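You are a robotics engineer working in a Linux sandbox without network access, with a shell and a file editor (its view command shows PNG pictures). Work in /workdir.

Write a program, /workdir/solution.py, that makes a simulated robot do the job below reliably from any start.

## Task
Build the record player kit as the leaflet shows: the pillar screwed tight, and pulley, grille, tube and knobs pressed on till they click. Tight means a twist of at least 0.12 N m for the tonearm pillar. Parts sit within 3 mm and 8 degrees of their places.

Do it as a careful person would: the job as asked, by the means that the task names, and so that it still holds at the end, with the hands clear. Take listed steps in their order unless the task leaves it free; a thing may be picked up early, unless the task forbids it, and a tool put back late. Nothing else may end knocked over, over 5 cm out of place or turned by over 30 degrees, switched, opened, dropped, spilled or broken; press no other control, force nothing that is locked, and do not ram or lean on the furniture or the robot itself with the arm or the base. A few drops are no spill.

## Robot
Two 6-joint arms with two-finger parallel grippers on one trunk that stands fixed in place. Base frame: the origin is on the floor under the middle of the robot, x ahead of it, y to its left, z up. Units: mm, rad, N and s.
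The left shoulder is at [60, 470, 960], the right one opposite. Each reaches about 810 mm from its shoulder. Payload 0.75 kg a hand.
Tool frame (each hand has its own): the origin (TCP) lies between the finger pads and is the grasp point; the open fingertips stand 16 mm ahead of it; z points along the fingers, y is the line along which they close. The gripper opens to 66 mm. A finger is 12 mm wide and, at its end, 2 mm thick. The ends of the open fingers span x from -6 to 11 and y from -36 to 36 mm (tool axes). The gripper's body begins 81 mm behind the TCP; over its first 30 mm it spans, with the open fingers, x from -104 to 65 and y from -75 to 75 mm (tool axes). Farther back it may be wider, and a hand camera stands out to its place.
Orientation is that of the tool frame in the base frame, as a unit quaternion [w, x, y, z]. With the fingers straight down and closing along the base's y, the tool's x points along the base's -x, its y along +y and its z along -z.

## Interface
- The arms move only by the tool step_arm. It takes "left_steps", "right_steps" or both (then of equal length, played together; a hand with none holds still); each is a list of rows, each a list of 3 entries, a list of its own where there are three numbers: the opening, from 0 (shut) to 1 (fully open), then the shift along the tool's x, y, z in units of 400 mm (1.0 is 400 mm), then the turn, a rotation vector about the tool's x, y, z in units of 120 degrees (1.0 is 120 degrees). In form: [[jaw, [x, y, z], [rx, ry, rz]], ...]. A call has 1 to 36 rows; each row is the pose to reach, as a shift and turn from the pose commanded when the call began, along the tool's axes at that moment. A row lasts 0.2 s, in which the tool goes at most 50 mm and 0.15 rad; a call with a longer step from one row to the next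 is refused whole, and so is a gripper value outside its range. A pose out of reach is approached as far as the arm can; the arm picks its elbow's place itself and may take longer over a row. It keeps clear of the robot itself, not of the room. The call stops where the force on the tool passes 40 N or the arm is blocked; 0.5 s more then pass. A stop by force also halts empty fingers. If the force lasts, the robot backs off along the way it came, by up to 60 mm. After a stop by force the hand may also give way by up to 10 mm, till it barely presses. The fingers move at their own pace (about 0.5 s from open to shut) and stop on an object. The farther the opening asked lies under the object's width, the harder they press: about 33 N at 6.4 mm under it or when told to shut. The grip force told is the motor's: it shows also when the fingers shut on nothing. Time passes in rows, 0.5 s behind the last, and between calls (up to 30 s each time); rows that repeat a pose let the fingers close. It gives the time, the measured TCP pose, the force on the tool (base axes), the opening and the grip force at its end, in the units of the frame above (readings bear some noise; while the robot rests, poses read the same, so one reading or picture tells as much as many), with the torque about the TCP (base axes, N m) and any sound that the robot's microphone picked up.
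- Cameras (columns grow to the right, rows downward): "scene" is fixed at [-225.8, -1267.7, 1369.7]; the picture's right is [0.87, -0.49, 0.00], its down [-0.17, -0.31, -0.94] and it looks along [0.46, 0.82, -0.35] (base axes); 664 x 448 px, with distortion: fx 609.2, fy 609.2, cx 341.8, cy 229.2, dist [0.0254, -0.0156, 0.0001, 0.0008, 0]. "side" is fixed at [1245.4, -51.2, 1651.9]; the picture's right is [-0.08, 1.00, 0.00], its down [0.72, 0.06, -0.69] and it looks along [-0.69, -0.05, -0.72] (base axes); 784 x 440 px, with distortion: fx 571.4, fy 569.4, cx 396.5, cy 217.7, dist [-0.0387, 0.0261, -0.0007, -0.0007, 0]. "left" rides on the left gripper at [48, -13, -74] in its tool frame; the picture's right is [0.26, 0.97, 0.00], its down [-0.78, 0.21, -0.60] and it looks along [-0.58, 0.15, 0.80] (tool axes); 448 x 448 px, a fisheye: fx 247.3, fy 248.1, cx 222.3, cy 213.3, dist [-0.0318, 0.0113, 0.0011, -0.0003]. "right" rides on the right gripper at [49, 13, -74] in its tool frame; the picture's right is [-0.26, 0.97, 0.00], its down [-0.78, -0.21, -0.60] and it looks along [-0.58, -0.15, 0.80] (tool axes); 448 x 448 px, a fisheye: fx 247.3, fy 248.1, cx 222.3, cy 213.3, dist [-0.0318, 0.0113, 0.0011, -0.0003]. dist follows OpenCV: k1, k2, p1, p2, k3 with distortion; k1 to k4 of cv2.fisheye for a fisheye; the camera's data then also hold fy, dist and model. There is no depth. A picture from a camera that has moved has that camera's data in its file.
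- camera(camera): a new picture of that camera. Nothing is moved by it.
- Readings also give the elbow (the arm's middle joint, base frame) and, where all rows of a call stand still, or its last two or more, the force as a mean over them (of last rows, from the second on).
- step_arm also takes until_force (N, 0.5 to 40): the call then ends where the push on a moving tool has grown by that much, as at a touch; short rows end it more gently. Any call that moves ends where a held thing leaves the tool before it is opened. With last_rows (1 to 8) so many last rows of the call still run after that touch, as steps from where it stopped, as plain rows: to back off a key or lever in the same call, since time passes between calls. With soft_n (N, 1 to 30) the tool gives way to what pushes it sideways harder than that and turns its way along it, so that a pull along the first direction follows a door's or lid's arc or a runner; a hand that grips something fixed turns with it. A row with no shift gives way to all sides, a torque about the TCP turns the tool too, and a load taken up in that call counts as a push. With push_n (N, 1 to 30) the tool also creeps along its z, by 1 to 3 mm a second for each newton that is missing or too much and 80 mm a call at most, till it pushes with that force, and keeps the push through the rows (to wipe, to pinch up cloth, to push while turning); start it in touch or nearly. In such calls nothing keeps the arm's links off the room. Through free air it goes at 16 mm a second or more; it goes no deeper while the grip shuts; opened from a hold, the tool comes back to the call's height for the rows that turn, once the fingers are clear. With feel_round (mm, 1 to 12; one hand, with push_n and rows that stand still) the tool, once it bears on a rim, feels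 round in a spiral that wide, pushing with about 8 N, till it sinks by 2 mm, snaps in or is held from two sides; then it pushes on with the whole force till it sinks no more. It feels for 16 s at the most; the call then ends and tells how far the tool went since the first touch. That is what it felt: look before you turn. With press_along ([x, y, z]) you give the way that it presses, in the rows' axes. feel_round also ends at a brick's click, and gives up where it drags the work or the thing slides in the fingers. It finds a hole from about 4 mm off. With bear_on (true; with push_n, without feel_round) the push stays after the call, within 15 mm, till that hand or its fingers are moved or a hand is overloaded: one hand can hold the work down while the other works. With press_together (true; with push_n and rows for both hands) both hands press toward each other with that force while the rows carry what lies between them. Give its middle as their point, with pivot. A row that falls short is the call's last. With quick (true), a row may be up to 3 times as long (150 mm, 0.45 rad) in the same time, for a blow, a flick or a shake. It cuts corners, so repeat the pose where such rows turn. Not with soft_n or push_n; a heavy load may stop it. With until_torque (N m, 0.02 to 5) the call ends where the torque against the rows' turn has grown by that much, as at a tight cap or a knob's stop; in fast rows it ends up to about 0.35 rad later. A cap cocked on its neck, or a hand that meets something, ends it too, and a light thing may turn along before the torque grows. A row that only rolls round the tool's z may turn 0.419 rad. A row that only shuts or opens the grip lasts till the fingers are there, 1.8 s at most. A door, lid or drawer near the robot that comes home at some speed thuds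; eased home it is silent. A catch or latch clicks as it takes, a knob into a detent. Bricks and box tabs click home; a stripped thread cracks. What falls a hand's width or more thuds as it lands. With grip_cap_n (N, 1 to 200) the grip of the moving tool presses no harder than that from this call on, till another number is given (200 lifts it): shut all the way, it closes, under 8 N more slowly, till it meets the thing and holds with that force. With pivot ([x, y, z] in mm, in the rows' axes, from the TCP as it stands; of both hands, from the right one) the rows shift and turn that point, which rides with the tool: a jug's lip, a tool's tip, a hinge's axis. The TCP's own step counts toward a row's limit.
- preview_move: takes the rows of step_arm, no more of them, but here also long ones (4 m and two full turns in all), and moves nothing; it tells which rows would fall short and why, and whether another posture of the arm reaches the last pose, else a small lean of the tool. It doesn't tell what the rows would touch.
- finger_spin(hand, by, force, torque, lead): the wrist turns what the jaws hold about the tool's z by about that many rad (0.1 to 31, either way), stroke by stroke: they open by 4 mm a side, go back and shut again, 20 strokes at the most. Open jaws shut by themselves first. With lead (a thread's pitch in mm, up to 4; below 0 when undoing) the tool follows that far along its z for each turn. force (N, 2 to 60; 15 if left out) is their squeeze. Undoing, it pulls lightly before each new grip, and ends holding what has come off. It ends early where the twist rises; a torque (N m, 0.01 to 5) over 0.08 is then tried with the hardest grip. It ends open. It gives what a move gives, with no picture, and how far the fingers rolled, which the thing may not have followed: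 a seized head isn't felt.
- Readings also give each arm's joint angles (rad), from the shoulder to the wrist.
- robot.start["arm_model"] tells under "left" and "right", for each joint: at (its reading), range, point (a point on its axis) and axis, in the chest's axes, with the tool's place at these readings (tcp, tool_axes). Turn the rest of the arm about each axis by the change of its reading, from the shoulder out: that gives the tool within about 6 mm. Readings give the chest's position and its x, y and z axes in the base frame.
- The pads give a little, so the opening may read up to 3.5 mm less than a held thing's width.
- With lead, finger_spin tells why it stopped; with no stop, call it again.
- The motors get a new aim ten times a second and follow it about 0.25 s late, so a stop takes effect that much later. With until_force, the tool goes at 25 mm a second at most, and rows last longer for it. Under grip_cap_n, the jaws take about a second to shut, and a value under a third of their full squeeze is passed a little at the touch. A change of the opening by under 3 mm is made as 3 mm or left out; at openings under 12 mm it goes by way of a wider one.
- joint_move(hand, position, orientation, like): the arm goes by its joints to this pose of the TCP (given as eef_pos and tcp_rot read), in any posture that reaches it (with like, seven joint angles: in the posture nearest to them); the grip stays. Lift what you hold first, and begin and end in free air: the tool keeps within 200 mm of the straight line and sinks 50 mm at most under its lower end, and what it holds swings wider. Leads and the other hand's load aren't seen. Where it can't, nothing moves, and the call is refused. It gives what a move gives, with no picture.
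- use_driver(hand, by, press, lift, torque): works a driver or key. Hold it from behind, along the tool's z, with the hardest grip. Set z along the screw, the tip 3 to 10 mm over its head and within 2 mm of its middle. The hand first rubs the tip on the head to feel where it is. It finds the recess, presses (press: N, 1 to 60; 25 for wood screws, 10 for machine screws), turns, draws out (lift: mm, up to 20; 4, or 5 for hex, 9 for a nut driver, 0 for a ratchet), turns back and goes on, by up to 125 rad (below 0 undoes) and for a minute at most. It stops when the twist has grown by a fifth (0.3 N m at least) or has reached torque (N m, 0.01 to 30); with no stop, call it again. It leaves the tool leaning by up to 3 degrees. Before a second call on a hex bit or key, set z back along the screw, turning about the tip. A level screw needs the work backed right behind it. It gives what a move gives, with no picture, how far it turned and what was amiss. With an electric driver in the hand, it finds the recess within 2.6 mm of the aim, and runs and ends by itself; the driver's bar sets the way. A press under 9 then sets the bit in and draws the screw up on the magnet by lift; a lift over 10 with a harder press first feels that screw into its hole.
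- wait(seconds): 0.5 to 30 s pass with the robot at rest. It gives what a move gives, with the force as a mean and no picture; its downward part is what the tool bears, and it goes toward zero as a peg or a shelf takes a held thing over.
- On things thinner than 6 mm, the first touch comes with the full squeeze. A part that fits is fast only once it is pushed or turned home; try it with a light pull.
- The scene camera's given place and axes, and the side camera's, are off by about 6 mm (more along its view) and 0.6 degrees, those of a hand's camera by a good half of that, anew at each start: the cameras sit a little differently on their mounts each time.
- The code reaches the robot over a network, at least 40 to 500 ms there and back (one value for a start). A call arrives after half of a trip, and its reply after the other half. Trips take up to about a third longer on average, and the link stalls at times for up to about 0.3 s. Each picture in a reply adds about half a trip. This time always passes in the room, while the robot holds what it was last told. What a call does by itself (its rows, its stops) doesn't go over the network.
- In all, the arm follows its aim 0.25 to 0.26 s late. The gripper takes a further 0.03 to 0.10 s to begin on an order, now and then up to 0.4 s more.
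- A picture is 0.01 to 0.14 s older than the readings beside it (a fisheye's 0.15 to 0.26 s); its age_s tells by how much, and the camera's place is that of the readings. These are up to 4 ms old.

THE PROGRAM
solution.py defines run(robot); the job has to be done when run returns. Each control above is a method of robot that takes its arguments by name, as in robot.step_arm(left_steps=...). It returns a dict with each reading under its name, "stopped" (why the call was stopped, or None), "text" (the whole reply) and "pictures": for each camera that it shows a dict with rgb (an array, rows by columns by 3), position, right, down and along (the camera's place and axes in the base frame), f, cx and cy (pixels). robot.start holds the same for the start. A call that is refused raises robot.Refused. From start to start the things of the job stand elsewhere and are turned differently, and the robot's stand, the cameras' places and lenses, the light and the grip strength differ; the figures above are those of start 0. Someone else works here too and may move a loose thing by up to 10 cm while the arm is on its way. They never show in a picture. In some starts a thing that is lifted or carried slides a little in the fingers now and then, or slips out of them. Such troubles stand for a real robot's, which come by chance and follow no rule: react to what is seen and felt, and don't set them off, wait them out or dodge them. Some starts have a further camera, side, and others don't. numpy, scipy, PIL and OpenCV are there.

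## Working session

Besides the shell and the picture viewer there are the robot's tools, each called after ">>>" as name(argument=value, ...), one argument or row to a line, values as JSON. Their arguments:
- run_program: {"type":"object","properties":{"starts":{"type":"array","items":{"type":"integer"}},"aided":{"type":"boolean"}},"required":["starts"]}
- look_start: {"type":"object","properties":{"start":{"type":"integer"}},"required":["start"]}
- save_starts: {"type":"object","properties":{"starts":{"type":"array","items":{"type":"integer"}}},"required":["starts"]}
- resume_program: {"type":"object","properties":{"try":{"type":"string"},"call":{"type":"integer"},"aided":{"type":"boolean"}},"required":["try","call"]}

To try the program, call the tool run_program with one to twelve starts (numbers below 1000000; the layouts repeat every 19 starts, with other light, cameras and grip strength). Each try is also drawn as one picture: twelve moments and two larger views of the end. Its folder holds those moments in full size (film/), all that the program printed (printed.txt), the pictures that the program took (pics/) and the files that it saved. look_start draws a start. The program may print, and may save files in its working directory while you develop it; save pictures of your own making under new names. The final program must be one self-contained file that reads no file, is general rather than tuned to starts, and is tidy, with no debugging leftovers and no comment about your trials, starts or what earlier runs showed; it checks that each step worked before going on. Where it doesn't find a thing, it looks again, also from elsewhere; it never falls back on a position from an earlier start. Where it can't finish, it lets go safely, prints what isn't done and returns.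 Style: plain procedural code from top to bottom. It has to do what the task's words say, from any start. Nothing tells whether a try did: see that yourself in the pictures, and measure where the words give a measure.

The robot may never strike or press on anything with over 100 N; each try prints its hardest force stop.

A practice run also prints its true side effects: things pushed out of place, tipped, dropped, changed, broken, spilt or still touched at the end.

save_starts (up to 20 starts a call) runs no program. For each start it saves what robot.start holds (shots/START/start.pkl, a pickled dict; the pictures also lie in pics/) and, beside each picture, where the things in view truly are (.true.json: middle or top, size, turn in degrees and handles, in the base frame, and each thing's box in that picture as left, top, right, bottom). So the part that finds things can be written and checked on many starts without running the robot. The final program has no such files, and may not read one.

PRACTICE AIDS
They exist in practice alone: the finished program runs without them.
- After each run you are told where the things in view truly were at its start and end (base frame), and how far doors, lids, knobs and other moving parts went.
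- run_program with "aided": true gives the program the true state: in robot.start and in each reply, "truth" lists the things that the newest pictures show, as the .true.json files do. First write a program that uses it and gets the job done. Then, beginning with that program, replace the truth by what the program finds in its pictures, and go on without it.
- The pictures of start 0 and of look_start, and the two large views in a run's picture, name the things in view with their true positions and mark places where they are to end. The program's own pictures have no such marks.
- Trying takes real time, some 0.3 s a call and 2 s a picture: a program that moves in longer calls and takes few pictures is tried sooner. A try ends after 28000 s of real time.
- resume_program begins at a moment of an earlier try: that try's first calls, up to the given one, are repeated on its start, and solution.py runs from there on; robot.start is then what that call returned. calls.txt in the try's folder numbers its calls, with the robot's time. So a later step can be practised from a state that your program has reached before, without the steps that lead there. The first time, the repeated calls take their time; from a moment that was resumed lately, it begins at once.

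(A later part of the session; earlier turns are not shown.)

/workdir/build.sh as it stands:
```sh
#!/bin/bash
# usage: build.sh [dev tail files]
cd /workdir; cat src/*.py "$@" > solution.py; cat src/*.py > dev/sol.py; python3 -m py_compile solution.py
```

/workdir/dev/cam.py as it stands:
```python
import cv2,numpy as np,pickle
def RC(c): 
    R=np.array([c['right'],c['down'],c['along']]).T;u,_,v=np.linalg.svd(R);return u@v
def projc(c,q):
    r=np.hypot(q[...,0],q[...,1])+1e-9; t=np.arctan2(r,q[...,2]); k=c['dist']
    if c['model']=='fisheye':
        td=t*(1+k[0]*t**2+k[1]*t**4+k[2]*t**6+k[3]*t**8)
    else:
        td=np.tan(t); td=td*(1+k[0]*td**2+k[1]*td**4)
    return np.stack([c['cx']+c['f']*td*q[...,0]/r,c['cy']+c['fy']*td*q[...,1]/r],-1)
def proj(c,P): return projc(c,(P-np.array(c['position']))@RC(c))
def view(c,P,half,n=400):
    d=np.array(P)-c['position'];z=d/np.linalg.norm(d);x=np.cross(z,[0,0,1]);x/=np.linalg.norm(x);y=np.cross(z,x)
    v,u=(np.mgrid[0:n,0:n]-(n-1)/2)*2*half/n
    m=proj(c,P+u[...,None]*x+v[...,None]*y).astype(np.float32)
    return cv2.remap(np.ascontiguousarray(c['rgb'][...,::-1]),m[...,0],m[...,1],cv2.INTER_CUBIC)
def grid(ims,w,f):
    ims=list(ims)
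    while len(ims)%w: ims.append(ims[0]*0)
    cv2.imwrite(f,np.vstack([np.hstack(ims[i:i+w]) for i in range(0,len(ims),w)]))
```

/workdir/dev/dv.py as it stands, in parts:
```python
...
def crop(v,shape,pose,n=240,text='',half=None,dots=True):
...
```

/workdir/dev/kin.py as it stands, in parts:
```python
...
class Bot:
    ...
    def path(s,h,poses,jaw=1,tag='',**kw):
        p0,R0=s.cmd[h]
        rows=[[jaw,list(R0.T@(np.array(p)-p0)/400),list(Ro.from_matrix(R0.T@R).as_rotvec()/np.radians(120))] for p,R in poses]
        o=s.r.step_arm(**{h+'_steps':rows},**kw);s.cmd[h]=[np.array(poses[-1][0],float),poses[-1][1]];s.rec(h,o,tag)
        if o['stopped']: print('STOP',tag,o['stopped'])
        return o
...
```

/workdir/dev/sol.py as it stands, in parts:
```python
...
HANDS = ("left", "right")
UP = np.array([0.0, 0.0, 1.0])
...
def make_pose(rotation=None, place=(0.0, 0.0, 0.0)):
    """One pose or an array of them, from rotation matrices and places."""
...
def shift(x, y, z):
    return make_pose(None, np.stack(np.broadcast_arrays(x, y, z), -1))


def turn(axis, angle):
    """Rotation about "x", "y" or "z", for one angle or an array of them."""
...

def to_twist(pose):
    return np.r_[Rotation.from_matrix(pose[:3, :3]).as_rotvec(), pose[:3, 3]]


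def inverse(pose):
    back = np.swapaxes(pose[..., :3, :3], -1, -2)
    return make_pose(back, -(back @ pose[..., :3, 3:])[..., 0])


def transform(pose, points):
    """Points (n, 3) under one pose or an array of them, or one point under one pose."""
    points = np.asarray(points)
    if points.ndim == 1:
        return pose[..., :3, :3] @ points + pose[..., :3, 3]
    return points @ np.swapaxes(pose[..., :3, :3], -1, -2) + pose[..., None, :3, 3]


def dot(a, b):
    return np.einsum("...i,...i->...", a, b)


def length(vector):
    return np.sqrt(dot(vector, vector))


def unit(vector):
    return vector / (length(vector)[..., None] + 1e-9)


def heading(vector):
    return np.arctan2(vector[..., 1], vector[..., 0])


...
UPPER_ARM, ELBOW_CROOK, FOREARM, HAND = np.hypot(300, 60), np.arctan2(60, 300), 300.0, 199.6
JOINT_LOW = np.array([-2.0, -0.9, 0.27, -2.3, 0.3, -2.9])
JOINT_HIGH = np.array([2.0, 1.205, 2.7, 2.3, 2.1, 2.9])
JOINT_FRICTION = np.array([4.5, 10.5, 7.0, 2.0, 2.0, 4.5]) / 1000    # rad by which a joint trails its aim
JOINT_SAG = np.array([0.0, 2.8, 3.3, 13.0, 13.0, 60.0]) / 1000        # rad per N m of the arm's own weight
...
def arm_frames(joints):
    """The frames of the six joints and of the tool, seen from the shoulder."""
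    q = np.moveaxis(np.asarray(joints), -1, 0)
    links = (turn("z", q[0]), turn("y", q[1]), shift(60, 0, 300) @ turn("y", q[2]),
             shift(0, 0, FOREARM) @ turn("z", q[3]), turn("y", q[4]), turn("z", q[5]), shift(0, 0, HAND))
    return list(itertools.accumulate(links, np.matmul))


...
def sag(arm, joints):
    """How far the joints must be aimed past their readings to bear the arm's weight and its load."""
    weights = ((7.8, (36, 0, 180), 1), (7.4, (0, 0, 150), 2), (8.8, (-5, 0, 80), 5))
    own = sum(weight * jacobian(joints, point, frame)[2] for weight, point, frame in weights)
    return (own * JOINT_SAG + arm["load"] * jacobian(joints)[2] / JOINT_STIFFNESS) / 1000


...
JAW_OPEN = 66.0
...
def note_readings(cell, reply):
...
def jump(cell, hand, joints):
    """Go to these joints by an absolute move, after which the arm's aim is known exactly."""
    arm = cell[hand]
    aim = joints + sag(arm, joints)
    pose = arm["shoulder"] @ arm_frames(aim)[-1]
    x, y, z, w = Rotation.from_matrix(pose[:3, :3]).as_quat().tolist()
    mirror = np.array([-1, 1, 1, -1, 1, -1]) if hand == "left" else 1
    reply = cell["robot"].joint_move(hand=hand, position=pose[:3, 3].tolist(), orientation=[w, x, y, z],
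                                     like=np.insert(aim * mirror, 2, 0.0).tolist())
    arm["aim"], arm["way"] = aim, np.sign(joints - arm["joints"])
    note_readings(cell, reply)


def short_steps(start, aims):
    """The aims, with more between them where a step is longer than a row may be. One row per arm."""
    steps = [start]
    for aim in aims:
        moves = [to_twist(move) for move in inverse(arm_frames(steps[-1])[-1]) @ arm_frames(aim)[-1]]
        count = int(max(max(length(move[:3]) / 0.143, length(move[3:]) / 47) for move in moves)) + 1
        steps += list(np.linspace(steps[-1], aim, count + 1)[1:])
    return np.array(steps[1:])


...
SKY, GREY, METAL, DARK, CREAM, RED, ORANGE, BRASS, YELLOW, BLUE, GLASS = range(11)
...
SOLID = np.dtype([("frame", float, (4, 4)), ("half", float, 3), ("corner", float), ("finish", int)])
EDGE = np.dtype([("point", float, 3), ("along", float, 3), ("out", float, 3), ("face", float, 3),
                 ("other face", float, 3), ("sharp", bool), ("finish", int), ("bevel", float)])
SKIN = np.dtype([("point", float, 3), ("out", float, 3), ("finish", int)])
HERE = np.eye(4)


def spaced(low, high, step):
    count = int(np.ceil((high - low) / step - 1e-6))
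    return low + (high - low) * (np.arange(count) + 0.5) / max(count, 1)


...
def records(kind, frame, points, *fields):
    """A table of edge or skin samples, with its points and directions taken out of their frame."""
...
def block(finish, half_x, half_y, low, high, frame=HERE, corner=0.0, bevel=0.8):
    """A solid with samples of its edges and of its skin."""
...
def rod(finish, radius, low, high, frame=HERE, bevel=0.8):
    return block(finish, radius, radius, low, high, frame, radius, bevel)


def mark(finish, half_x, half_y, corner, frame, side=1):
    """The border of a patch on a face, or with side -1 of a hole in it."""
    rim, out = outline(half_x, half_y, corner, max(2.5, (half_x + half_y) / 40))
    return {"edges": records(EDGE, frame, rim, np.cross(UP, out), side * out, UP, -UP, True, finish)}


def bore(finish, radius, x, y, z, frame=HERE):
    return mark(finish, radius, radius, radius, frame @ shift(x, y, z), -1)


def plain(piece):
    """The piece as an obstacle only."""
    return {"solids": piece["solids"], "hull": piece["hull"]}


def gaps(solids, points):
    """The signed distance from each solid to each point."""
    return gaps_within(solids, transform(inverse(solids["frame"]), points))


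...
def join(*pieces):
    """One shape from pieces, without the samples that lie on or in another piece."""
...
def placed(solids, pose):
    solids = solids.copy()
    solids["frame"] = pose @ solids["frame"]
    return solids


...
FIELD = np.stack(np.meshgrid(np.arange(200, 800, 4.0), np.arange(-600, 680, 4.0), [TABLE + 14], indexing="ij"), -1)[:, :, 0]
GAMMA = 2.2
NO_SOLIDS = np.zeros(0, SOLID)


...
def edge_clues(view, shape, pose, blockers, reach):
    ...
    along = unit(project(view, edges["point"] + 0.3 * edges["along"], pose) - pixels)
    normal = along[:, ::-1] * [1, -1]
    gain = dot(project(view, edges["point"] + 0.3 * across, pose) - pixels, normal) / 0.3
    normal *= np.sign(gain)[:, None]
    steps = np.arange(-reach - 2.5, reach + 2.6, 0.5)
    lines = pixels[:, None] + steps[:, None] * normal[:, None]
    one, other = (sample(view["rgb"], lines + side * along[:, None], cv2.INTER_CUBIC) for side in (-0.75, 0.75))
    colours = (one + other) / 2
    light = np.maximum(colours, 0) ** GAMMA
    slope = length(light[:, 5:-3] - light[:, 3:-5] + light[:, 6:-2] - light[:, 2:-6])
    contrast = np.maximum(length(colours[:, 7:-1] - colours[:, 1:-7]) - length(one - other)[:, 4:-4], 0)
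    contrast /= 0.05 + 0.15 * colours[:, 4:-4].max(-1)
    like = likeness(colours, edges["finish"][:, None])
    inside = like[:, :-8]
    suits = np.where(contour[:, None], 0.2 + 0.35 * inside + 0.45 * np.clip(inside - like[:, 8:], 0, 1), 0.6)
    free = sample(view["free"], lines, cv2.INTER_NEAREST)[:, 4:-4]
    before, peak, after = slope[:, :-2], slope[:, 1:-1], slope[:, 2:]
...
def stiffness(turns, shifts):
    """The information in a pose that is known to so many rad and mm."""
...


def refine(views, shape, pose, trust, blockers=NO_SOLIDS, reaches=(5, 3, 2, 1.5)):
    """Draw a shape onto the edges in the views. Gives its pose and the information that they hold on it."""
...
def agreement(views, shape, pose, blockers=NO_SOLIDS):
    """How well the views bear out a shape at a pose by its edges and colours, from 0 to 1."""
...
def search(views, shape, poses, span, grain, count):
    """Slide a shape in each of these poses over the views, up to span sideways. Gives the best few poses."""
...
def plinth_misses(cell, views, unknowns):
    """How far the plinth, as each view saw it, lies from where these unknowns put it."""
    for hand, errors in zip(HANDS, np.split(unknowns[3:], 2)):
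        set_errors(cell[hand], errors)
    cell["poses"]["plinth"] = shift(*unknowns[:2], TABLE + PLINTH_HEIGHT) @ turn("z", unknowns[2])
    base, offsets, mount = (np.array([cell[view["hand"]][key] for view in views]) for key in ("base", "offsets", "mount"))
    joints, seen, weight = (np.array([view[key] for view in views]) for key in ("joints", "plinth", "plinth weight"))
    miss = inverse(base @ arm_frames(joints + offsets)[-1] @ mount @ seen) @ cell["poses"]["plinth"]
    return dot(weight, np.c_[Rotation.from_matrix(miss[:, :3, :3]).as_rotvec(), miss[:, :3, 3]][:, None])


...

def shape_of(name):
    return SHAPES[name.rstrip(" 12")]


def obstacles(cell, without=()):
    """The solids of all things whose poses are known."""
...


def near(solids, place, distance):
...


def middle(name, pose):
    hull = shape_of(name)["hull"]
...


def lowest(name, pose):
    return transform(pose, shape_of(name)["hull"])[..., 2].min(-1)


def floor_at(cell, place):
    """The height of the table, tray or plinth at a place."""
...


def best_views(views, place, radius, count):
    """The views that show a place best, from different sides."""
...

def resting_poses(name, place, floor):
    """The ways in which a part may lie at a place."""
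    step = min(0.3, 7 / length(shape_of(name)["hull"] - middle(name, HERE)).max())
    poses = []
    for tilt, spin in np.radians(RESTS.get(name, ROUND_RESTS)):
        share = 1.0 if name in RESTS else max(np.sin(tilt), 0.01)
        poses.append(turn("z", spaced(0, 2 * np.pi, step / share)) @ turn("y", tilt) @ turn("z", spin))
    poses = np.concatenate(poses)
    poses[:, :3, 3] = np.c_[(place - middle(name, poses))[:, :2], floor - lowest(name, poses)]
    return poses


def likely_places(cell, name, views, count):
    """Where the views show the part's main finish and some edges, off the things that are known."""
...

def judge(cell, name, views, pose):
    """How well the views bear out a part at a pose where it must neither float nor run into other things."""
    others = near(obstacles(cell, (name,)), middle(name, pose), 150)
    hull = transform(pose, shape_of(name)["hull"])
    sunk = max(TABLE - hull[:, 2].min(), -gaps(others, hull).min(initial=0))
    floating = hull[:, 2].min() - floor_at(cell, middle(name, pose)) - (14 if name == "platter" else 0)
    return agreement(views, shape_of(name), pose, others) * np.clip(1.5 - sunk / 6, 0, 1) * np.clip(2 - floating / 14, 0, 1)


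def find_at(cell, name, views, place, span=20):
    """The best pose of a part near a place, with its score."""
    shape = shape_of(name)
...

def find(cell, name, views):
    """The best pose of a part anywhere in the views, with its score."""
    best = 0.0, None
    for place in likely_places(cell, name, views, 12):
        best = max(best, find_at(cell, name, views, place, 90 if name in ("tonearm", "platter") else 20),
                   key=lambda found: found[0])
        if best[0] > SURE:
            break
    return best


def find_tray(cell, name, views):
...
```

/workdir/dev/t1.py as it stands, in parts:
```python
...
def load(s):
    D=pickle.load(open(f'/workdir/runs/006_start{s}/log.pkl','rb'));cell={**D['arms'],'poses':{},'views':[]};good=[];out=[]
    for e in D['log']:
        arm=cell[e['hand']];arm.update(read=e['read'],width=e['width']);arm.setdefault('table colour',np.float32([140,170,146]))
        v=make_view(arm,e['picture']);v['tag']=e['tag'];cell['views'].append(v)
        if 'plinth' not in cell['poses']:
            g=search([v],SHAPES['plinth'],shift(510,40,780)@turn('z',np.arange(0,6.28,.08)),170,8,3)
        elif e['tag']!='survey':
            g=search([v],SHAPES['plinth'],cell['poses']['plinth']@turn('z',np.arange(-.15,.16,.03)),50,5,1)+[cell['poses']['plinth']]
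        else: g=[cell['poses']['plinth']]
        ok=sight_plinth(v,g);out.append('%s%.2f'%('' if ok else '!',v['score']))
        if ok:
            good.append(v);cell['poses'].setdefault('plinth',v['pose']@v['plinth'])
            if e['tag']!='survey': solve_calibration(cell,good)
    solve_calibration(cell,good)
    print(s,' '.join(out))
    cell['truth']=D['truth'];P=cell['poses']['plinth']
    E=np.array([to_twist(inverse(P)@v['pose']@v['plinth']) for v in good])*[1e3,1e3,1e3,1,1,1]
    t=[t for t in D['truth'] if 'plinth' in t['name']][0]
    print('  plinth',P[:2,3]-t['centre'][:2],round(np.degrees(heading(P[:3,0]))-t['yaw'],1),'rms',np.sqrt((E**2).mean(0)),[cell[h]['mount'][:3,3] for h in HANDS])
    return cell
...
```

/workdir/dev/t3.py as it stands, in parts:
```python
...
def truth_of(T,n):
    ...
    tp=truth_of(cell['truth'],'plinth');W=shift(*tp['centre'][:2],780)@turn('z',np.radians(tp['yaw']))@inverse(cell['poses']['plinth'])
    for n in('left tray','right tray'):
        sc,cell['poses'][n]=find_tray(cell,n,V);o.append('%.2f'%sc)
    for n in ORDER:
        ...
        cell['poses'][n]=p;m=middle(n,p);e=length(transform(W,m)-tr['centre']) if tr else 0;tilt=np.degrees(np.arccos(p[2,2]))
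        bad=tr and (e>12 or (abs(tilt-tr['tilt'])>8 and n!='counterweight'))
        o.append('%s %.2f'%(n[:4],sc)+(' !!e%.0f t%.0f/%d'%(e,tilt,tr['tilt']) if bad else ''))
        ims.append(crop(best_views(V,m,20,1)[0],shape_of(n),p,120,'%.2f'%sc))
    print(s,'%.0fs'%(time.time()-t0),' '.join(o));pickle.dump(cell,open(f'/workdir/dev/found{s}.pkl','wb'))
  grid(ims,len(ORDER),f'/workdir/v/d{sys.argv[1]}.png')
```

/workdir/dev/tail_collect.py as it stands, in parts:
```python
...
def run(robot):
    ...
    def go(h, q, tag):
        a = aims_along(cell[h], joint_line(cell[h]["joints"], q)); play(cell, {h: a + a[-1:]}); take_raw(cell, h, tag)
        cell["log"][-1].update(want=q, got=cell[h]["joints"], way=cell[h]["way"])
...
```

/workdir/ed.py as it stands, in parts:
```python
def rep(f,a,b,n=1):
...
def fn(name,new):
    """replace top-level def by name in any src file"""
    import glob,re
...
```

View /workdir/v/a.png

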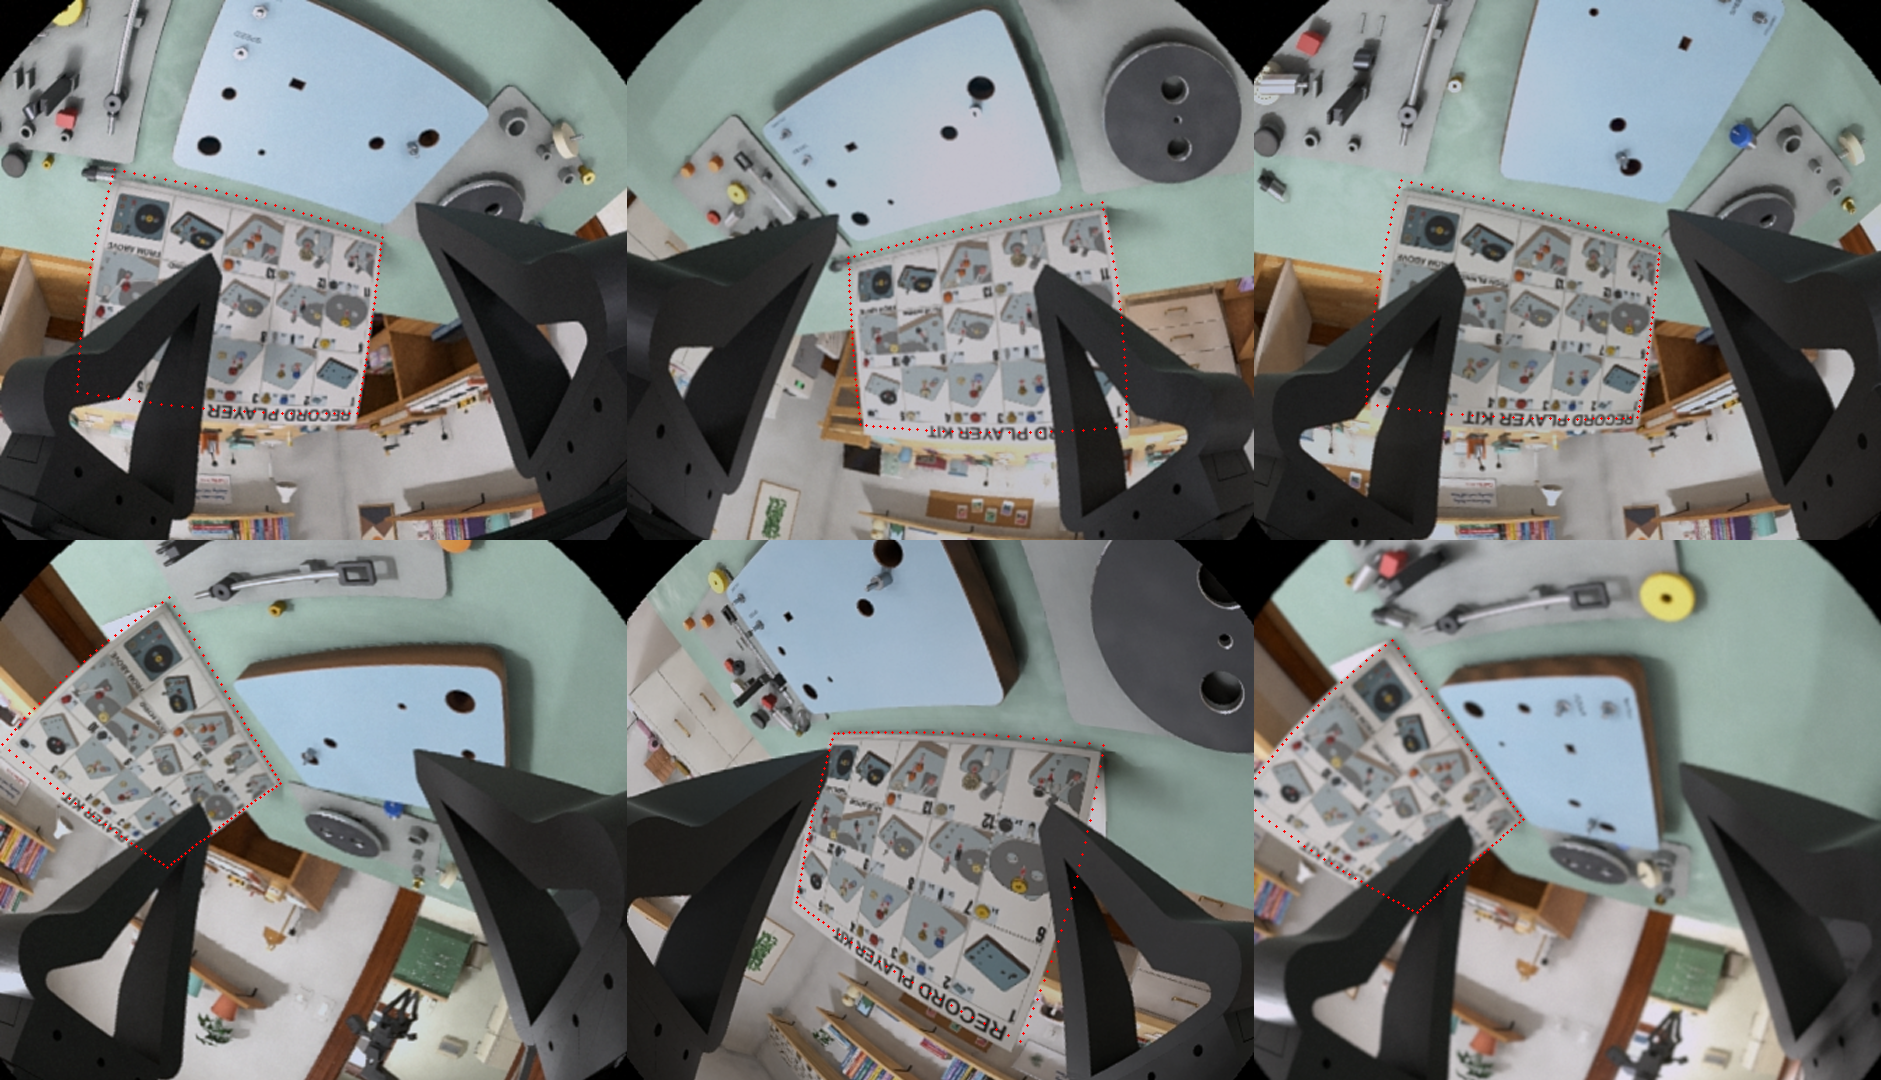

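```bash
cd /workdir && export OMP_NUM_THREADS=1 && cat > dev/t2.py <<'E'
from dv import *
for s in (20,21,22,23,24):
    D=pickle.load(open(f'/workdir/runs/006_start{s}/log.pkl','rb'))
    for h in HANDS:
        L=[e for e in D['log'] if e['hand']==h and e['want'][2]>.5];w=np.array([e['way'] for e in L]);d=np.array([e['want']-e['got'] for e in L])*1e3+JOINT_FRICTION*1e3*w
        o=[np.linalg.lstsq(np.c_[w[:,j],np.ones(len(w))],d[:,j],rcond=None) for j in range(6)]
        print(s,h[0],'fric',np.array([x[0][0] for x in o]).round(1),'off',np.array([x[0][1] for x in o]).round(1),'sd',np.array([np.sqrt(x[1][0]/len(w)) for x in o]).round(1))
E
python3 dev/t2.py
```

```text
20 l fric [ 2.7 13.2  8.4  2.6  2.1  7.3] off [ 0.4  1.   5.3 -0.9 -0.5  0.3] sd [2.1 4.5 6.9 3.4 4.4 3.3]
20 r fric [ 2.2 13.2 12.4  0.7  3.3  6.4] off [-1.3  4.  -1.5  1.2  2.2 -0.9] sd [3.3 2.7 4.3 2.6 4.6 4.6]
21 l fric [ 4.4 13.4  8.1  2.7  1.3  3.5] off [ 0.7 -0.   5.3 -0.6 -0.9  0.2] sd [3.4 3.9 5.3 3.7 4.2 4.8]
21 r fric [ 2.  14.3  9.7  1.7  1.9  1.9] off [ 0.1  3.1 -0.9 -0.3  3.   1.9] sd [ 2.5  6.2 10.3  4.   6.7  4.5]
22 l fric [ 2.9 14.2 11.3  3.2  2.1  5.1] off [ 0.7  3.5 -1.7 -1.6  2.5  2. ] sd [2.6 4.5 7.7 5.2 4.9 6.4]
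22 r fric [ 3.9 15.  11.3  1.2  5.5  5.7] off [-0.4  2.3  0.  -1.   3.2 -0.3] sd [2.7 2.8 4.6 2.  3.6 3.8]
23 l fric [ 1.9 16.2 10.5  2.6  2.9  8.1] off [ 1.6  4.1 -1.5 -1.5  2.5  2.2] sd [2.7 4.8 8.3 5.1 4.  6.1]
23 r fric [ 1.7 12.5  8.8  1.8  0.3  3.1] off [-1.4  3.3  0.6  0.3  0.3  0.2] sd [3.3 2.6 7.5 3.3 6.6 6. ]
24 l fric [ 3.  14.3 11.6  3.5  2.1  5.5] off [ 1.5  2.8 -0.  -0.5  1.4  1.4] sd [3.9 3.2 3.9 3.2 5.3 7.4]
24 r fric [ 3.5 14.1  9.7 -1.   2.   4.3] off [-0.4  2.   1.3 -1.2  1.4  0.5] sd [3.3 3.6 4.8 2.9 3.2 5.3]
```

```bash
cd /workdir && export OMP_NUM_THREADS=1 && cat > src/25_kit.py <<'E'


# ---------------------------------------------------------------- the kit

TABLE, TRAY_HEIGHT, PLINTH_HEIGHT = 740.0, 6.0, 40.0
FLIP, ALONG_Y, ACROSS = turn("x", np.pi), turn("x", -np.pi / 2), turn("z", np.pi / 2)
HOLES = {"motor": (13.4, -105, -36), "bush": (9.4, -55, 0), "pillar": (4.3, 55, 62),
         "speaker": (13.5, 112, 72), "tube": (7.4, 112, 5)}    # radius and place in the plinth's top
POST, REST_SLOT, KNOB_SHAFTS = shift(-92, -17.3, 0), shift(55, -28, 0), (shift(117, -40, 0), shift(117, -84, 0))
LEAFLET_PAGE = turn("y", -1.045) @ shift(153, 0, 0)


def tray(rings, *others):
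    """A tray with its holders. A ring is given by its place, radius and height."""
    return join(block(GREY, 150, 125, -TRAY_HEIGHT, 0, corner=12), *others,
                *[rod(GREY, radius, 0, height, shift(x, y, 0)) for x, y, radius, height in rings],
                *[bore(GREY, radius - 4, x, y, height) for x, y, radius, height in rings])


def ring(finish, radius, inner, height, bevel):
    return join(rod(finish, radius, 0, height, bevel=bevel), bore(finish, inner, 0, 0, height), bore(finish, inner, 0, 0, 0, FLIP))


SHAPES = {
    "plinth": join(
        plain(block(SKY, 150, 110, 8 - PLINTH_HEIGHT, 0, corner=16)), patch(SKY, 149, 109, 15.5, HERE),
        mark(SKY, 7.4, 5.4, 0, REST_SLOT, -1), *[bore(SKY, *hole, 0) for hole in HOLES.values()],
        plain(rod(METAL, 6, 0, 12, POST)), plain(rod(METAL, 2.5, 12, 24, POST)),
        *[plain(rod(METAL, radius, 0, top, shaft)) for shaft in KNOB_SHAFTS for radius, top in ((6.6, 3), (3, 14))]),
    "left tray": tray([(-110, 85, 13, 19), (-110, 0, 8.7, 21), (-110, -85, 17, 21)], plain(rod(GREY, 20, 0, 14, shift(50, 0, 0)))),
    "right tray": tray([(114, 30, 8.2, 13), (114, -30, 11, 11), (114, -93, 17.4, 15)],
                       *[block(GREY, 11, 2, 0, 16, shift(39, y, 0)) for y in (-39, -21)],
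                       *[plain(block(GREY, 8, 2, 0, 13, shift(39, y, 0))) for y in (21, 39)],
                       *[plain(block(GREY, 5, 2.5, 0, 18, shift(-41, y, 0))) for y in (87, 103)],
                       plain(rod(GREY, 10, 0, 10, shift(52, 95, 0)))),
    "leaflet": join(plain(block(METAL, 153, 210, -80, 0, LEAFLET_PAGE)), patch(METAL, 153, 210, 0, LEAFLET_PAGE)),
    "robot": join(block(DARK, 170, 600, 750, 835)),
    "motor": join(rod(BLUE, 15, 0, 9, bevel=1), rod(METAL, 11.9, -19.6, 0), rod(METAL, 1.8, 9, 21.4)),
    "bush": join(ring(BRASS, 14, 4.7, 9, 0.6), rod(BRASS, 7.9, -18, 0), bore(BRASS, 4.7, 0, 0, 18, FLIP)),
    "idler": ring(RED, 15, 3.2, 11, 1),
    "pulley": ring(BRASS, 7, 2.6, 14, 1),
    "hub": join(rod(CREAM, 25, 0, 16, bevel=0.5), rod(METAL, 3.4, -20, 0), rod(METAL, 3.4, 16, 38), rod(METAL, 2, 38, 40)),
    "platter": join(rod(DARK, 84.5, 0, 10), bore(DARK, 15.6, 36, 0, 10), bore(DARK, 15.6, -36, 0, 10), bore(DARK, 4.8, 0, 0, 10)),
    "adapter": ring(YELLOW, 19, 4.1, 11, 1.6),
    "rest": join(block(DARK, 9, 7, 0, 47), block(DARK, 6, 4, -14, 0),
                 *[block(DARK, 2.2, 7, 47, 56, shift(x, 0, 0)) for x in (-6.8, 6.8)]),
    "pillar": join(rod(METAL, 11.5, 0, 43, bevel=1), rod(METAL, 2.5, -11.5, 0), rod(METAL, 2, 43, 58)),
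    "tonearm": join(
        rod(DARK, 11, -8, 8), bore(DARK, 3.5, 0, 0, 8), rod(METAL, 3.8, -121, -11, ALONG_Y),
        rod(DARK, 7, 15, 18, ALONG_Y), rod(METAL, 3.7, 11, 44, ALONG_Y),
        block(DARK, 10.6, 14.5, -3, 3, shift(0, -135.5, 0), 3), mark(DARK, 6.5, 9.3, 0, shift(0, -136, 3), -1)),
    "counterweight": ring(DARK, 12, 4.5, 18, 1.5),
    "cartridge": join(block(RED, 9, 12, 0, 12, bevel=1.1), block(RED, 5.5, 8.5, -12, 0)),
    "tube": join(rod(DARK, 11, 0, 12), rod(DARK, 5.9, -10, 0), rod(METAL, 6.5, 12, 38), rod(GLASS, 10, 12, 55)),
    "speaker": join(rod(DARK, 21, 0, 9, bevel=1.2), rod(METAL, 12, -14, 0)),
    "grille": join(rod(CREAM, 25, 0, 14, bevel=0.5), bore(CREAM, 22, 0, 0, 0, FLIP)),
    "knob": join(rod(ORANGE, 11, 0, 16), bore(ORANGE, 4, 0, 0, 0, FLIP)),
}


def part(parent, seat, depth, grips, stable=(0,), rests=None, click=False, reversible=False):
    """A part slides down its own z by depth into its seat on its parent. A grip is a frame whose y the
    fingers close along, and a width. The part may be put down at its stable tilts. One that isn't round has
    rests, the tilts and spins that it may be found in. These angles are degrees."""
    grips = [(shift(0, 0, frame) if np.isscalar(frame) else frame, width) for frame, width in grips]
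    return {"parent": parent, "seat": seat, "depth": depth, "grips": grips, "stable": stable, "click": click,
            "reversible": reversible, "round": rests is None,
            "rests": rests or [(tilt, 0) for tilt in (0, 22, 46, 68, 88, 110, 134, 180)[:5 if reversible else 8]]}


def in_hole(name):
    return shift(*HOLES[name][1:], 0)


KIT = {    # in the order of the leaflet
    "motor": part("plinth", in_hole("motor"), 20, [(4.5, 30), (-9, 24)], (0, 81)),
    "bush": part("plinth", in_hole("bush"), 18, [(4.5, 28), (-9, 16)], (0, 71)),
    "idler": part("plinth", POST @ shift(0, 0, 12), 12, [(5.5, 30)], reversible=True),
    "pulley": part("motor", shift(0, 0, 10), 11.5, [(7, 14)], click=True, reversible=True),
    "hub": part("bush", shift(0, 0, 9), 20, [(8, 50), (28, 7), (-11, 7)], (44,)),
    "platter": part("hub", shift(0, 0, 16), 24, [(shift(0, 0, 5) @ ACROSS, 43)], rests=[(0, 0)]),
    "adapter": part("platter", shift(0, 0, 10), 14, [(5.5, 38)], reversible=True),
    "rest": part("plinth", REST_SLOT, 14, [(34, 14), (shift(0, 0, 40) @ ACROSS, 18)], (), [(0, 0), (90, 0), (90, 90)]),
    "pillar": part("plinth", in_hole("pillar"), 11.5, [(33, 23), (22, 23)], (90,)),
    "tonearm": part("pillar", shift(0, 0, 51), 15, [(ACROSS, 22), (shift(0, -35, 0) @ ACROSS, 8)], (), [(0, 0)]),
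    "counterweight": part("tonearm", ALONG_Y @ shift(0, 0, 18), 26, [(9, 24)], (90,), reversible=True),
    "cartridge": part("tonearm", shift(0, -136, 3), 12, [(shift(0, 0, 6) @ ACROSS, 18), (6, 24)], (0, 74),
                      [(0, 0), (78, 0), (78, 90), (180, 0)]),
    "tube": part("plinth", in_hole("tube"), 10, [(7, 22), (28, 20)], (90,), click=True),
    "speaker": part("plinth", in_hole("speaker"), 14, [(4.5, 42), (-7, 24)], (0, 57)),
    "grille": part("speaker", shift(0, 0, 1), 8, [(7, 50)], (0, 90), click=True),
    "knob 1": part("plinth", KNOB_SHAFTS[0] @ shift(0, 0, 3), 11, [(8, 22)], (0, 90), click=True),
    "knob 2": part("plinth", KNOB_SHAFTS[1] @ shift(0, 0, 3), 11, [(8, 22)], (0, 90), click=True),
}
SEARCH_ORDER = ("platter", "adapter", "idler", "motor", "bush", "knob 1", "knob 2", "cartridge", "hub", "grille",
                "tonearm", "rest", "pulley", "speaker", "tube", "counterweight", "pillar")    # the most distinct first


# ---------------------------------------------------------------- the gripper

FINGER = np.array([    # sections of a finger: z, least and most x, inner and outer y from the pad
    [15.9, -1.7, 8.5, 0.0, 2.5],
    [0.0, -6.3, 11.5, 0.0, 9.5],
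    [-38.0, -20.0, 19.0, 4.0, 28.0],
    [-53.0, -26.0, 27.0, 6.0, 33.0],
    [-75.0, -25.0, 25.0, 0.0, 40.0]])


def finger_sections(heights, width):
    """The corners of both fingers at these tool heights: finger, height, corner, xyz."""
    low, high, inner, outer = (np.interp(-heights, -FINGER[:, 0], column) for column in FINGER.T[1:])
    corners = np.array([(x, y + width / 2, heights) for x, y in ((low, inner), (high, inner), (high, outer), (low, outer))])
    return corners.transpose(2, 0, 1) * np.array([[1, 1, 1], [1, -1, 1]])[:, None, None]


def hand_points(width):
    """Points all over the hand, the denser the nearer they are to the fingertips."""
    corners = finger_sections(np.array([15.9, 11, 5, -2, -10, -19, -29, -40, -53, -65]), width)
    rail = itertools.product((-25, 25), range(-75, 76, 25), (-75, -102))
    housing = [(x, y, z) for x, z in ((-60, -98), (-100, -98), (-117, -122), (66, -72), (66, -95)) for y in (-25, 0, 25)]
    wrist = itertools.product((-35, 35), (-35, 35), (-150, -230))
    return np.vstack([corners.reshape(-1, 3), (corners + np.roll(corners, 1, 2)).reshape(-1, 3) / 2, [*rail, *housing, *wrist]])


def fingertip_shape():
    """The outline that the tips of the open fingers show to their own camera."""
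    lines = np.array([[(-1.7, 33, 15.9), (-8, 34.5, -5), (-1, 0, 0)], [(-1.7, 33, 15.9), (8, 33, 15.9), (0, 0, 1)],
                      [(8.4, 35, 15.9), (12.3, 45, -5), (0, 1, 0)]])
    edges = [records(EDGE, HERE, np.linspace(start, end, 10)[1:-1], unit(end - start), out, -UP, UP, True, DARK)
             for start, end, out in np.vstack([lines, lines * [1, -1, 1]])]
    return {"solids": NO_SOLIDS, "edges": np.concatenate(edges)}
E
python3 - <<'E'
from ed import *
rep('20','HERE = np.eye(4)\n','HERE, NO_SOLIDS = np.eye(4), np.zeros(0, SOLID)\n')
rep('30','GAMMA = 2.2\nNO_SOLIDS = np.zeros(0, SOLID)\n','')
rep('30','np.maximum(colours, 0) ** GAMMA','np.where((edges["finish"] == METAL)[:, None, None], colours, colours ** 2)')
rep('20','''def plain(piece):''','''def patch(finish, half_x, half_y, corner, frame):
    return {**mark(finish, half_x, half_y, corner, frame), "skin": block(finish, half_x, half_y, 0, 0, frame)["skin"]}


def plain(piece):''')
rep('40','''    return dot(weight, np.c_[Rotation.from_matrix(miss[:, :3, :3]).as_rotvec(), miss[:, :3, 3]][:, None])''',
'''    tips = [np.r_[0, 0, 0, (cell[hand]["mount"] @ cell[hand]["fingertips"])[:3, 3] / 0.25]
            for hand in HANDS if "fingertips" in cell[hand]]
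    return np.vstack([dot(weight, to_twist(miss)[:, None]), *tips])''')
rep('40','"""How far the plinth, as each view saw it, lies from where these unknowns put it."""','"""How far the plinth in each view, and each hand\'s fingertips, lie from where these unknowns put them."""')
fn('to_twist','''
def to_twist(pose):
    return np.concatenate([Rotation.from_matrix(pose[..., :3, :3]).as_rotvec(), pose[..., :3, 3]], -1)
''')
rep('10','JOINT_FRICTION = np.array([4.5, 10.5, 7.0, 2.0, 2.0, 4.5])','JOINT_FRICTION = np.array([4.0, 13.0, 9.0, 2.5, 3.0, 5.0])')
rep('10','JOINT_LOW = np.array([-2.0, -0.9, 0.27,','JOINT_LOW = np.array([-2.0, -0.9, 0.33,')
fn('short_steps','''
def short_steps(start, aims):
    """The aims, with more between them where a step is longer than a row may be."""
    steps = [start]
    for aim in aims:
        move = to_twist(inverse(arm_frames(steps[-1])[-1]) @ arm_frames(aim)[-1])
        steps += list(np.linspace(steps[-1], aim, int(max(length(move[:3]) / 0.143, length(move[3:]) / 47)) + 2)[1:])
    return np.array(steps[1:])
''')
fn('play','''
def play(cell, hand, aims, **options):
    """Aim an arm's joints row by row. Tells whether all rows ran."""
    arm = cell[hand]
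    steps = short_steps(arm["aim"], aims)
    for chunk in np.array_split(steps, -(-len(steps) // 36)):
        moves = to_twist(inverse(arm_frames(arm["aim"])[-1]) @ arm_frames(chunk)[-1])
        rows = [[float(np.clip(arm["jaw"] / JAW_OPEN, 0, 1)), (move[3:] / 400).tolist(), (move[:3] / np.radians(120)).tolist()]
                for move in moves]
        arm["aim"] = chunk[-1]
        note_readings(cell, cell["robot"].step_arm(**{hand + "_steps": rows}, **options))
        if cell["reply"]["stopped"]:
            arm["aim"], arm["astray"] = arm["joints"] + sag(arm, arm["joints"]), True
            return False
    return True
''')
rep('10','''arm["aim"], arm["way"] = aim, np.sign(joints - arm["joints"])''','''arm["aim"], arm["way"], arm["astray"] = aim, np.sign(joints - arm["joints"]), False''')
fn('aims_along','''
def follow(cell, hand, path, afresh=False):
    """Lead the joints along a path in spite of their sag and friction. Unless it starts afresh, the aim keeps
    whatever lead it has on the joints beyond these two."""
    arm = cell[hand]
    aims, last = [], arm["joints"]
    lead = 0 if afresh else arm["aim"] - last - sag(arm, last) - JOINT_FRICTION * arm["way"]
    for joints in path:
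        arm["way"] = np.clip(arm["way"] + (joints - last) / 0.0004, -1, 1)
        aims.append(joints + lead + sag(arm, joints) + JOINT_FRICTION * arm["way"])
        last = joints
    return play(cell, hand, aims)
''')
fn('joint_line','''
def paced(path, pace):
    """Rows along a finely given path of joints, up to pace mm long, that start and end gently."""
    poses = arm_frames(path)[-1]
    moves = to_twist(inverse(poses[:-1]) @ poses[1:])
    clock = np.r_[0, np.cumsum(np.maximum(length(moves[:, :3]) / 0.135, length(moves[:, 3:]) / pace) + 1e-9)]
    rows = np.arange(1, int(clock[-1]) + 4)
    speeds = np.minimum(np.minimum(rows / 2, (rows[::-1] / 3) ** 2), 1)
    return np.transpose([np.interp(np.cumsum(speeds) / speeds.sum() * clock[-1], clock, joint) for joint in path.T])
''')
fn('resting_poses','''
def resting_poses(name, place, floor):
    """The ways in which a part may lie at a place."""
    step = min(0.3, 7 / radius_of(name))
    poses = []
    for tilt, spin in np.radians(KIT[name]["rests"]):
        share = max(np.sin(tilt), 0.01) if KIT[name]["round"] else 1.0
        poses.append(turn("z", spaced(0, 2 * np.pi, step / share)) @ turn("y", tilt) @ turn("z", spin))
    return set_down(name, np.concatenate(poses), place, floor)
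''')
rep('45','''def lowest(name, pose):
    return transform(pose, shape_of(name)["hull"])[..., 2].min(-1)
''','''def radius_of(name):
    return length(shape_of(name)["hull"] - middle(name, HERE)).max()


def set_down(name, poses, place, floor):
    """These poses of a part, shifted so that it lies on a floor at a place."""
    lowest = transform(poses, shape_of(name)["hull"])[..., 2].min(-1)
    return make_pose(None, np.c_[(place - middle(name, poses))[:, :2], floor - lowest]) @ poses


def flipped(name, pose):
    """The pose of a part that is turned end for end about the middle of its body."""
    body = shape_of(name)["solids"]["frame"][0]
    return pose @ body @ FLIP @ inverse(body)
''')
fn('judge','''
def judge(cell, name, views, pose):
    """How well the views bear out a part at a pose where it must neither float nor run into other things."""
    shape = shape_of(name)
    others, own = near(obstacles(cell, (name,)), middle(name, pose), 150), placed(shape["solids"], pose)
    hull = transform(pose, shape["hull"])
    sunk = max(TABLE - hull[:, 2].min(), -gaps(others, np.vstack([hull, own["frame"][:, :3, 3]])).min(initial=0),
               -gaps(own, others["frame"][others["finish"] != GREY, :3, 3]).min(initial=0))
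    floating = hull[:, 2].min() - floor_at(cell, middle(name, pose)) - PERCH.get(name, 0)
    return agreement(views, shape, pose, others) * np.clip(1.75 - sunk / 4, 0, 1) * np.clip(2 - floating / 14, 0, 1)
''')
fn('find_at','''
def find_at(cell, name, views, place):
    """The best pose of a part near a place, with its score."""
    shape, radius = shape_of(name), radius_of(name)
    views = best_views(views, place, radius, 4)
    if not views:
        return 0.0, None
    others = near(obstacles(cell, (name,)), place, radius + 80)
    resting = resting_poses(name, place, floor_at(cell, place) + PERCH.get(name, 1))
    guesses = search(views[:3], shape, resting, *((20, 2) if radius < 30 else (30, 2) if radius < 50 else (90, 3)), 4)
    poses = [refine(views, shape, guess, stiffness(0.3, 8), others, (6, 4, 3, 2, 1.5))[0] for guess in guesses]
    best = max(poses, key=lambda pose: judge(cell, name, views, pose))
    poses = [best, flipped(name, best)] if KIT[name]["round"] else [best]
    return max(((judge(cell, name, views, pose), pose) for pose in poses), key=lambda found: found[0])
''')
fn('find','''
def find(cell, name, views):
    """The best pose of a part anywhere in the views, with its score."""
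    best = 0.0, None
    for place in likely_places(cell, name, views, 10):
        best = max(best, find_at(cell, name, views, place), key=lambda found: found[0])
        if best[0] > SURE:
            break
    return best
''')
fn('find_tray','''
def find_furniture(cell, name, views, place):
    """The pose of a tray or of the leaflet, which stands level somewhere round a place."""
    shape = SHAPES[name]
    poses = shift(*place) @ turn("z", np.arange(-0.4, 0.41, 0.04))
    guess = search(best_views(views, place, 120, 6), shape, poses, 120, 6, 1)[0]
    return refine(views, shape, guess, stiffness([1e-4, 1e-4, 0.1], [10, 10, 0.01]), obstacles(cell, (name,)), (8, 5, 3, 2))[0]
''')
rep('45','''
def shape_of''','''
SURE = 0.5                                # a score at which a search needs to go no further
PERCH = {"platter": 14, "tonearm": 8}     # how high these parts lie on their holders


def shape_of''')
E
./build.sh dev/tail_collect.py; python3 dev/t1.py 20 21 22 23 24 25 26 28 29 >/dev/null
python3 - <<'E'
s=open('/workdir/dev/t3.py').read()
s=s.replace(s.split('\n')[1],'ORDER=SEARCH_ORDER')
s=s.replace("""    for n in('left tray','right tray'):
        sc,cell['poses'][n]=find_tray(cell,n,V);o.append('%.2f'%sc)""","""    y=cell['poses']['plinth'][1,3]
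    for n,pl in(('left tray',(550,y+310,746)),('right tray',(550,y-310,746)),('leaflet',(725,y,740))):
        p=cell['poses'][n]=find_furniture(cell,n,V,np.array(pl));o.append('%d,%d,%d'%(*(W@p)[:2,3],np.degrees(heading(p[:3,0]))))""")
s=s.replace("n!='counterweight'","not KIT[n]['reversible']").replace("o.append('%s %.2f'%(n[:4],sc)+(' !!e%.0f t%.0f/%d'%(e,tilt,tr['tilt']) if bad else ''))","o.append('%02d'%(sc*100)+('!%s e%.0f t%.0f/%d'%(n,e,tilt,tr['tilt']) if bad else ''))")
open('/workdir/dev/t3.py','w').write(s)
E
python3 dev/t3.py 20 21 22 23 & python3 dev/t3.py 24 25 26 28 29; wait
```

```text
20 57s 547,279,0 552,-340,0 731,-28,0 48 48 67 28 62 51 52 27 32 29!grille e1110 t90/0 36 41 44!pulley e927 t143/0 38 37 52 21!pillar e74 t135/90
21 55s 560,276,0 551,-340,0 729,-30,0 50 49 60 31 61 54 42 36 49 41!grille e6 t20/0 35 50 41!pulley e810 t139/0 15!speaker e740 t9/0 36 42!counterweight e109 t172/0 17
22 52s 548,280,0 552,-339,0 731,-27,0 52 54 52 27 49 54 52 47 34 26!grille e6 t20/0 35 43 50 35 37 38!counterweight e74 t178/101 24!pillar e25 t46/90
23 54s 551,330,0 550,-291,0 782,-1,17 47 47 61 29 56 55 45 38 36 18!grille e317 t136/0 35 49 28 30!speaker e10 t142/0 22!tube e252 t6/92 35!counterweight e78 t4/11 16!pillar e10 t128/79
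24 59s 549,380,0 551,-241,0 731,68,-1 50 51 52 36 48 47 45 24!cartridge e7 t155/0 48 26!grille e5 t19/0 32 38 21!pulley e798 t124/0 33!speaker e9 t148/0 30 43 18!pillar e9 t106/90
25 59s 548,280,-1 553,-339,-1 727,-14,0 45 55 68 18 48 56 58 46 19!hub e770 t140/44 46!grille e9 t18/0 37 48 31 40 31 50 21!pillar e12 t81/90
26 62s 552,278,0 548,-341,0 728,-41,0 49 47 61 26 43 54 65 35 49 35!grille e6 t19/0 38 45 43 17!speaker e102 t42/0 22!tube e180 t93/91 44 25
28 47s 547,406,2 549,-240,0 731,66,0 51 56 63 27 58 55 52 41 20!hub e2 t29/0 30!grille e8 t21/0 39 55 43 49 23!tube e138 t8/92 22!counterweight e228 t44/0 16!pillar e80 t134/90
29 56s 546,276,0 550,-340,0 725,0,-2 51 60 65 37 57 52 43 46 19!hub e716 t140/2 38!grille e298 t133/0 38 57 35 34!speaker e13 t180/0 21!tube e144 t105/92 43!counterweight e108 t7/0 14!pillar e213 t72/90
```

```bash
cd /workdir && export OMP_NUM_THREADS=1 && cat > dev/t5.py <<'E'
from dv import *
from t3 import truth_of
ims=[]
for a in sys.argv[1:]:
    s,n=a.split(':');cell=pickle.load(open(f'/workdir/dev/found{s}.pkl','rb'));VV=[v for v in cell['views'] if v['joints'][2]>.5]
    tp=truth_of(cell['truth'],'plinth');W=cell['poses']['plinth']@inverse(shift(*tp['centre'][:2],780)@turn('z',np.radians(tp['yaw'])))
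    c=transform(W,np.array(truth_of(cell['truth'],n)['centre']))
    for k in SEARCH_ORDER[SEARCH_ORDER.index(n):]: cell['poses'].pop(k,None)
    sc,p=find_at(cell,n,VV,c);V=best_views(VV,c,radius_of(n),4);print(a,'%.2f'%sc,round(np.degrees(np.arccos(p[2,2]))),[int(length((q-c)[:2])) for q in likely_places(cell,n,VV,10)])
    ims+=[crop(v,shape_of(n),p,200,'%.2f'%agreement([v],shape_of(n),p)) for v in (V*4)[:4]]
grid(ims,8,'/workdir/v/a.png')
E
python3 dev/t5.py 21:grille 29:hub 21:speaker 29:speaker 23:tube 28:tube 20:pillar 29:pillar
```

```text
21:grille 0.41 20 [7, 19, 26, 719, 624, 379, 322, 573, 348, 278]
29:hub 0.32 177 [718, 362, 389, 475, 532, 342, 498, 303, 406, 311]
21:speaker 0.33 3 [141, 689, 216, 761, 701, 737, 56, 231, 324, 722]
29:speaker 0.20 151 [91, 274, 684, 202, 63, 191, 669, 727, 15, 152]
23:tube 0.21 90 [242, 354, 714, 740, 265, 721, 873, 687, 19, 756]
28:tube 0.30 90 [108, 315, 143, 662, 174, 692, 672, 818, 643, 99]
20:pillar 0.19 88 [84, 129, 153, 8, 133, 137, 135, 122, 21, 476]
29:pillar 0.04 99 [198, 27, 224, 135, 102, 293, 3, 159, 223, 423]
```

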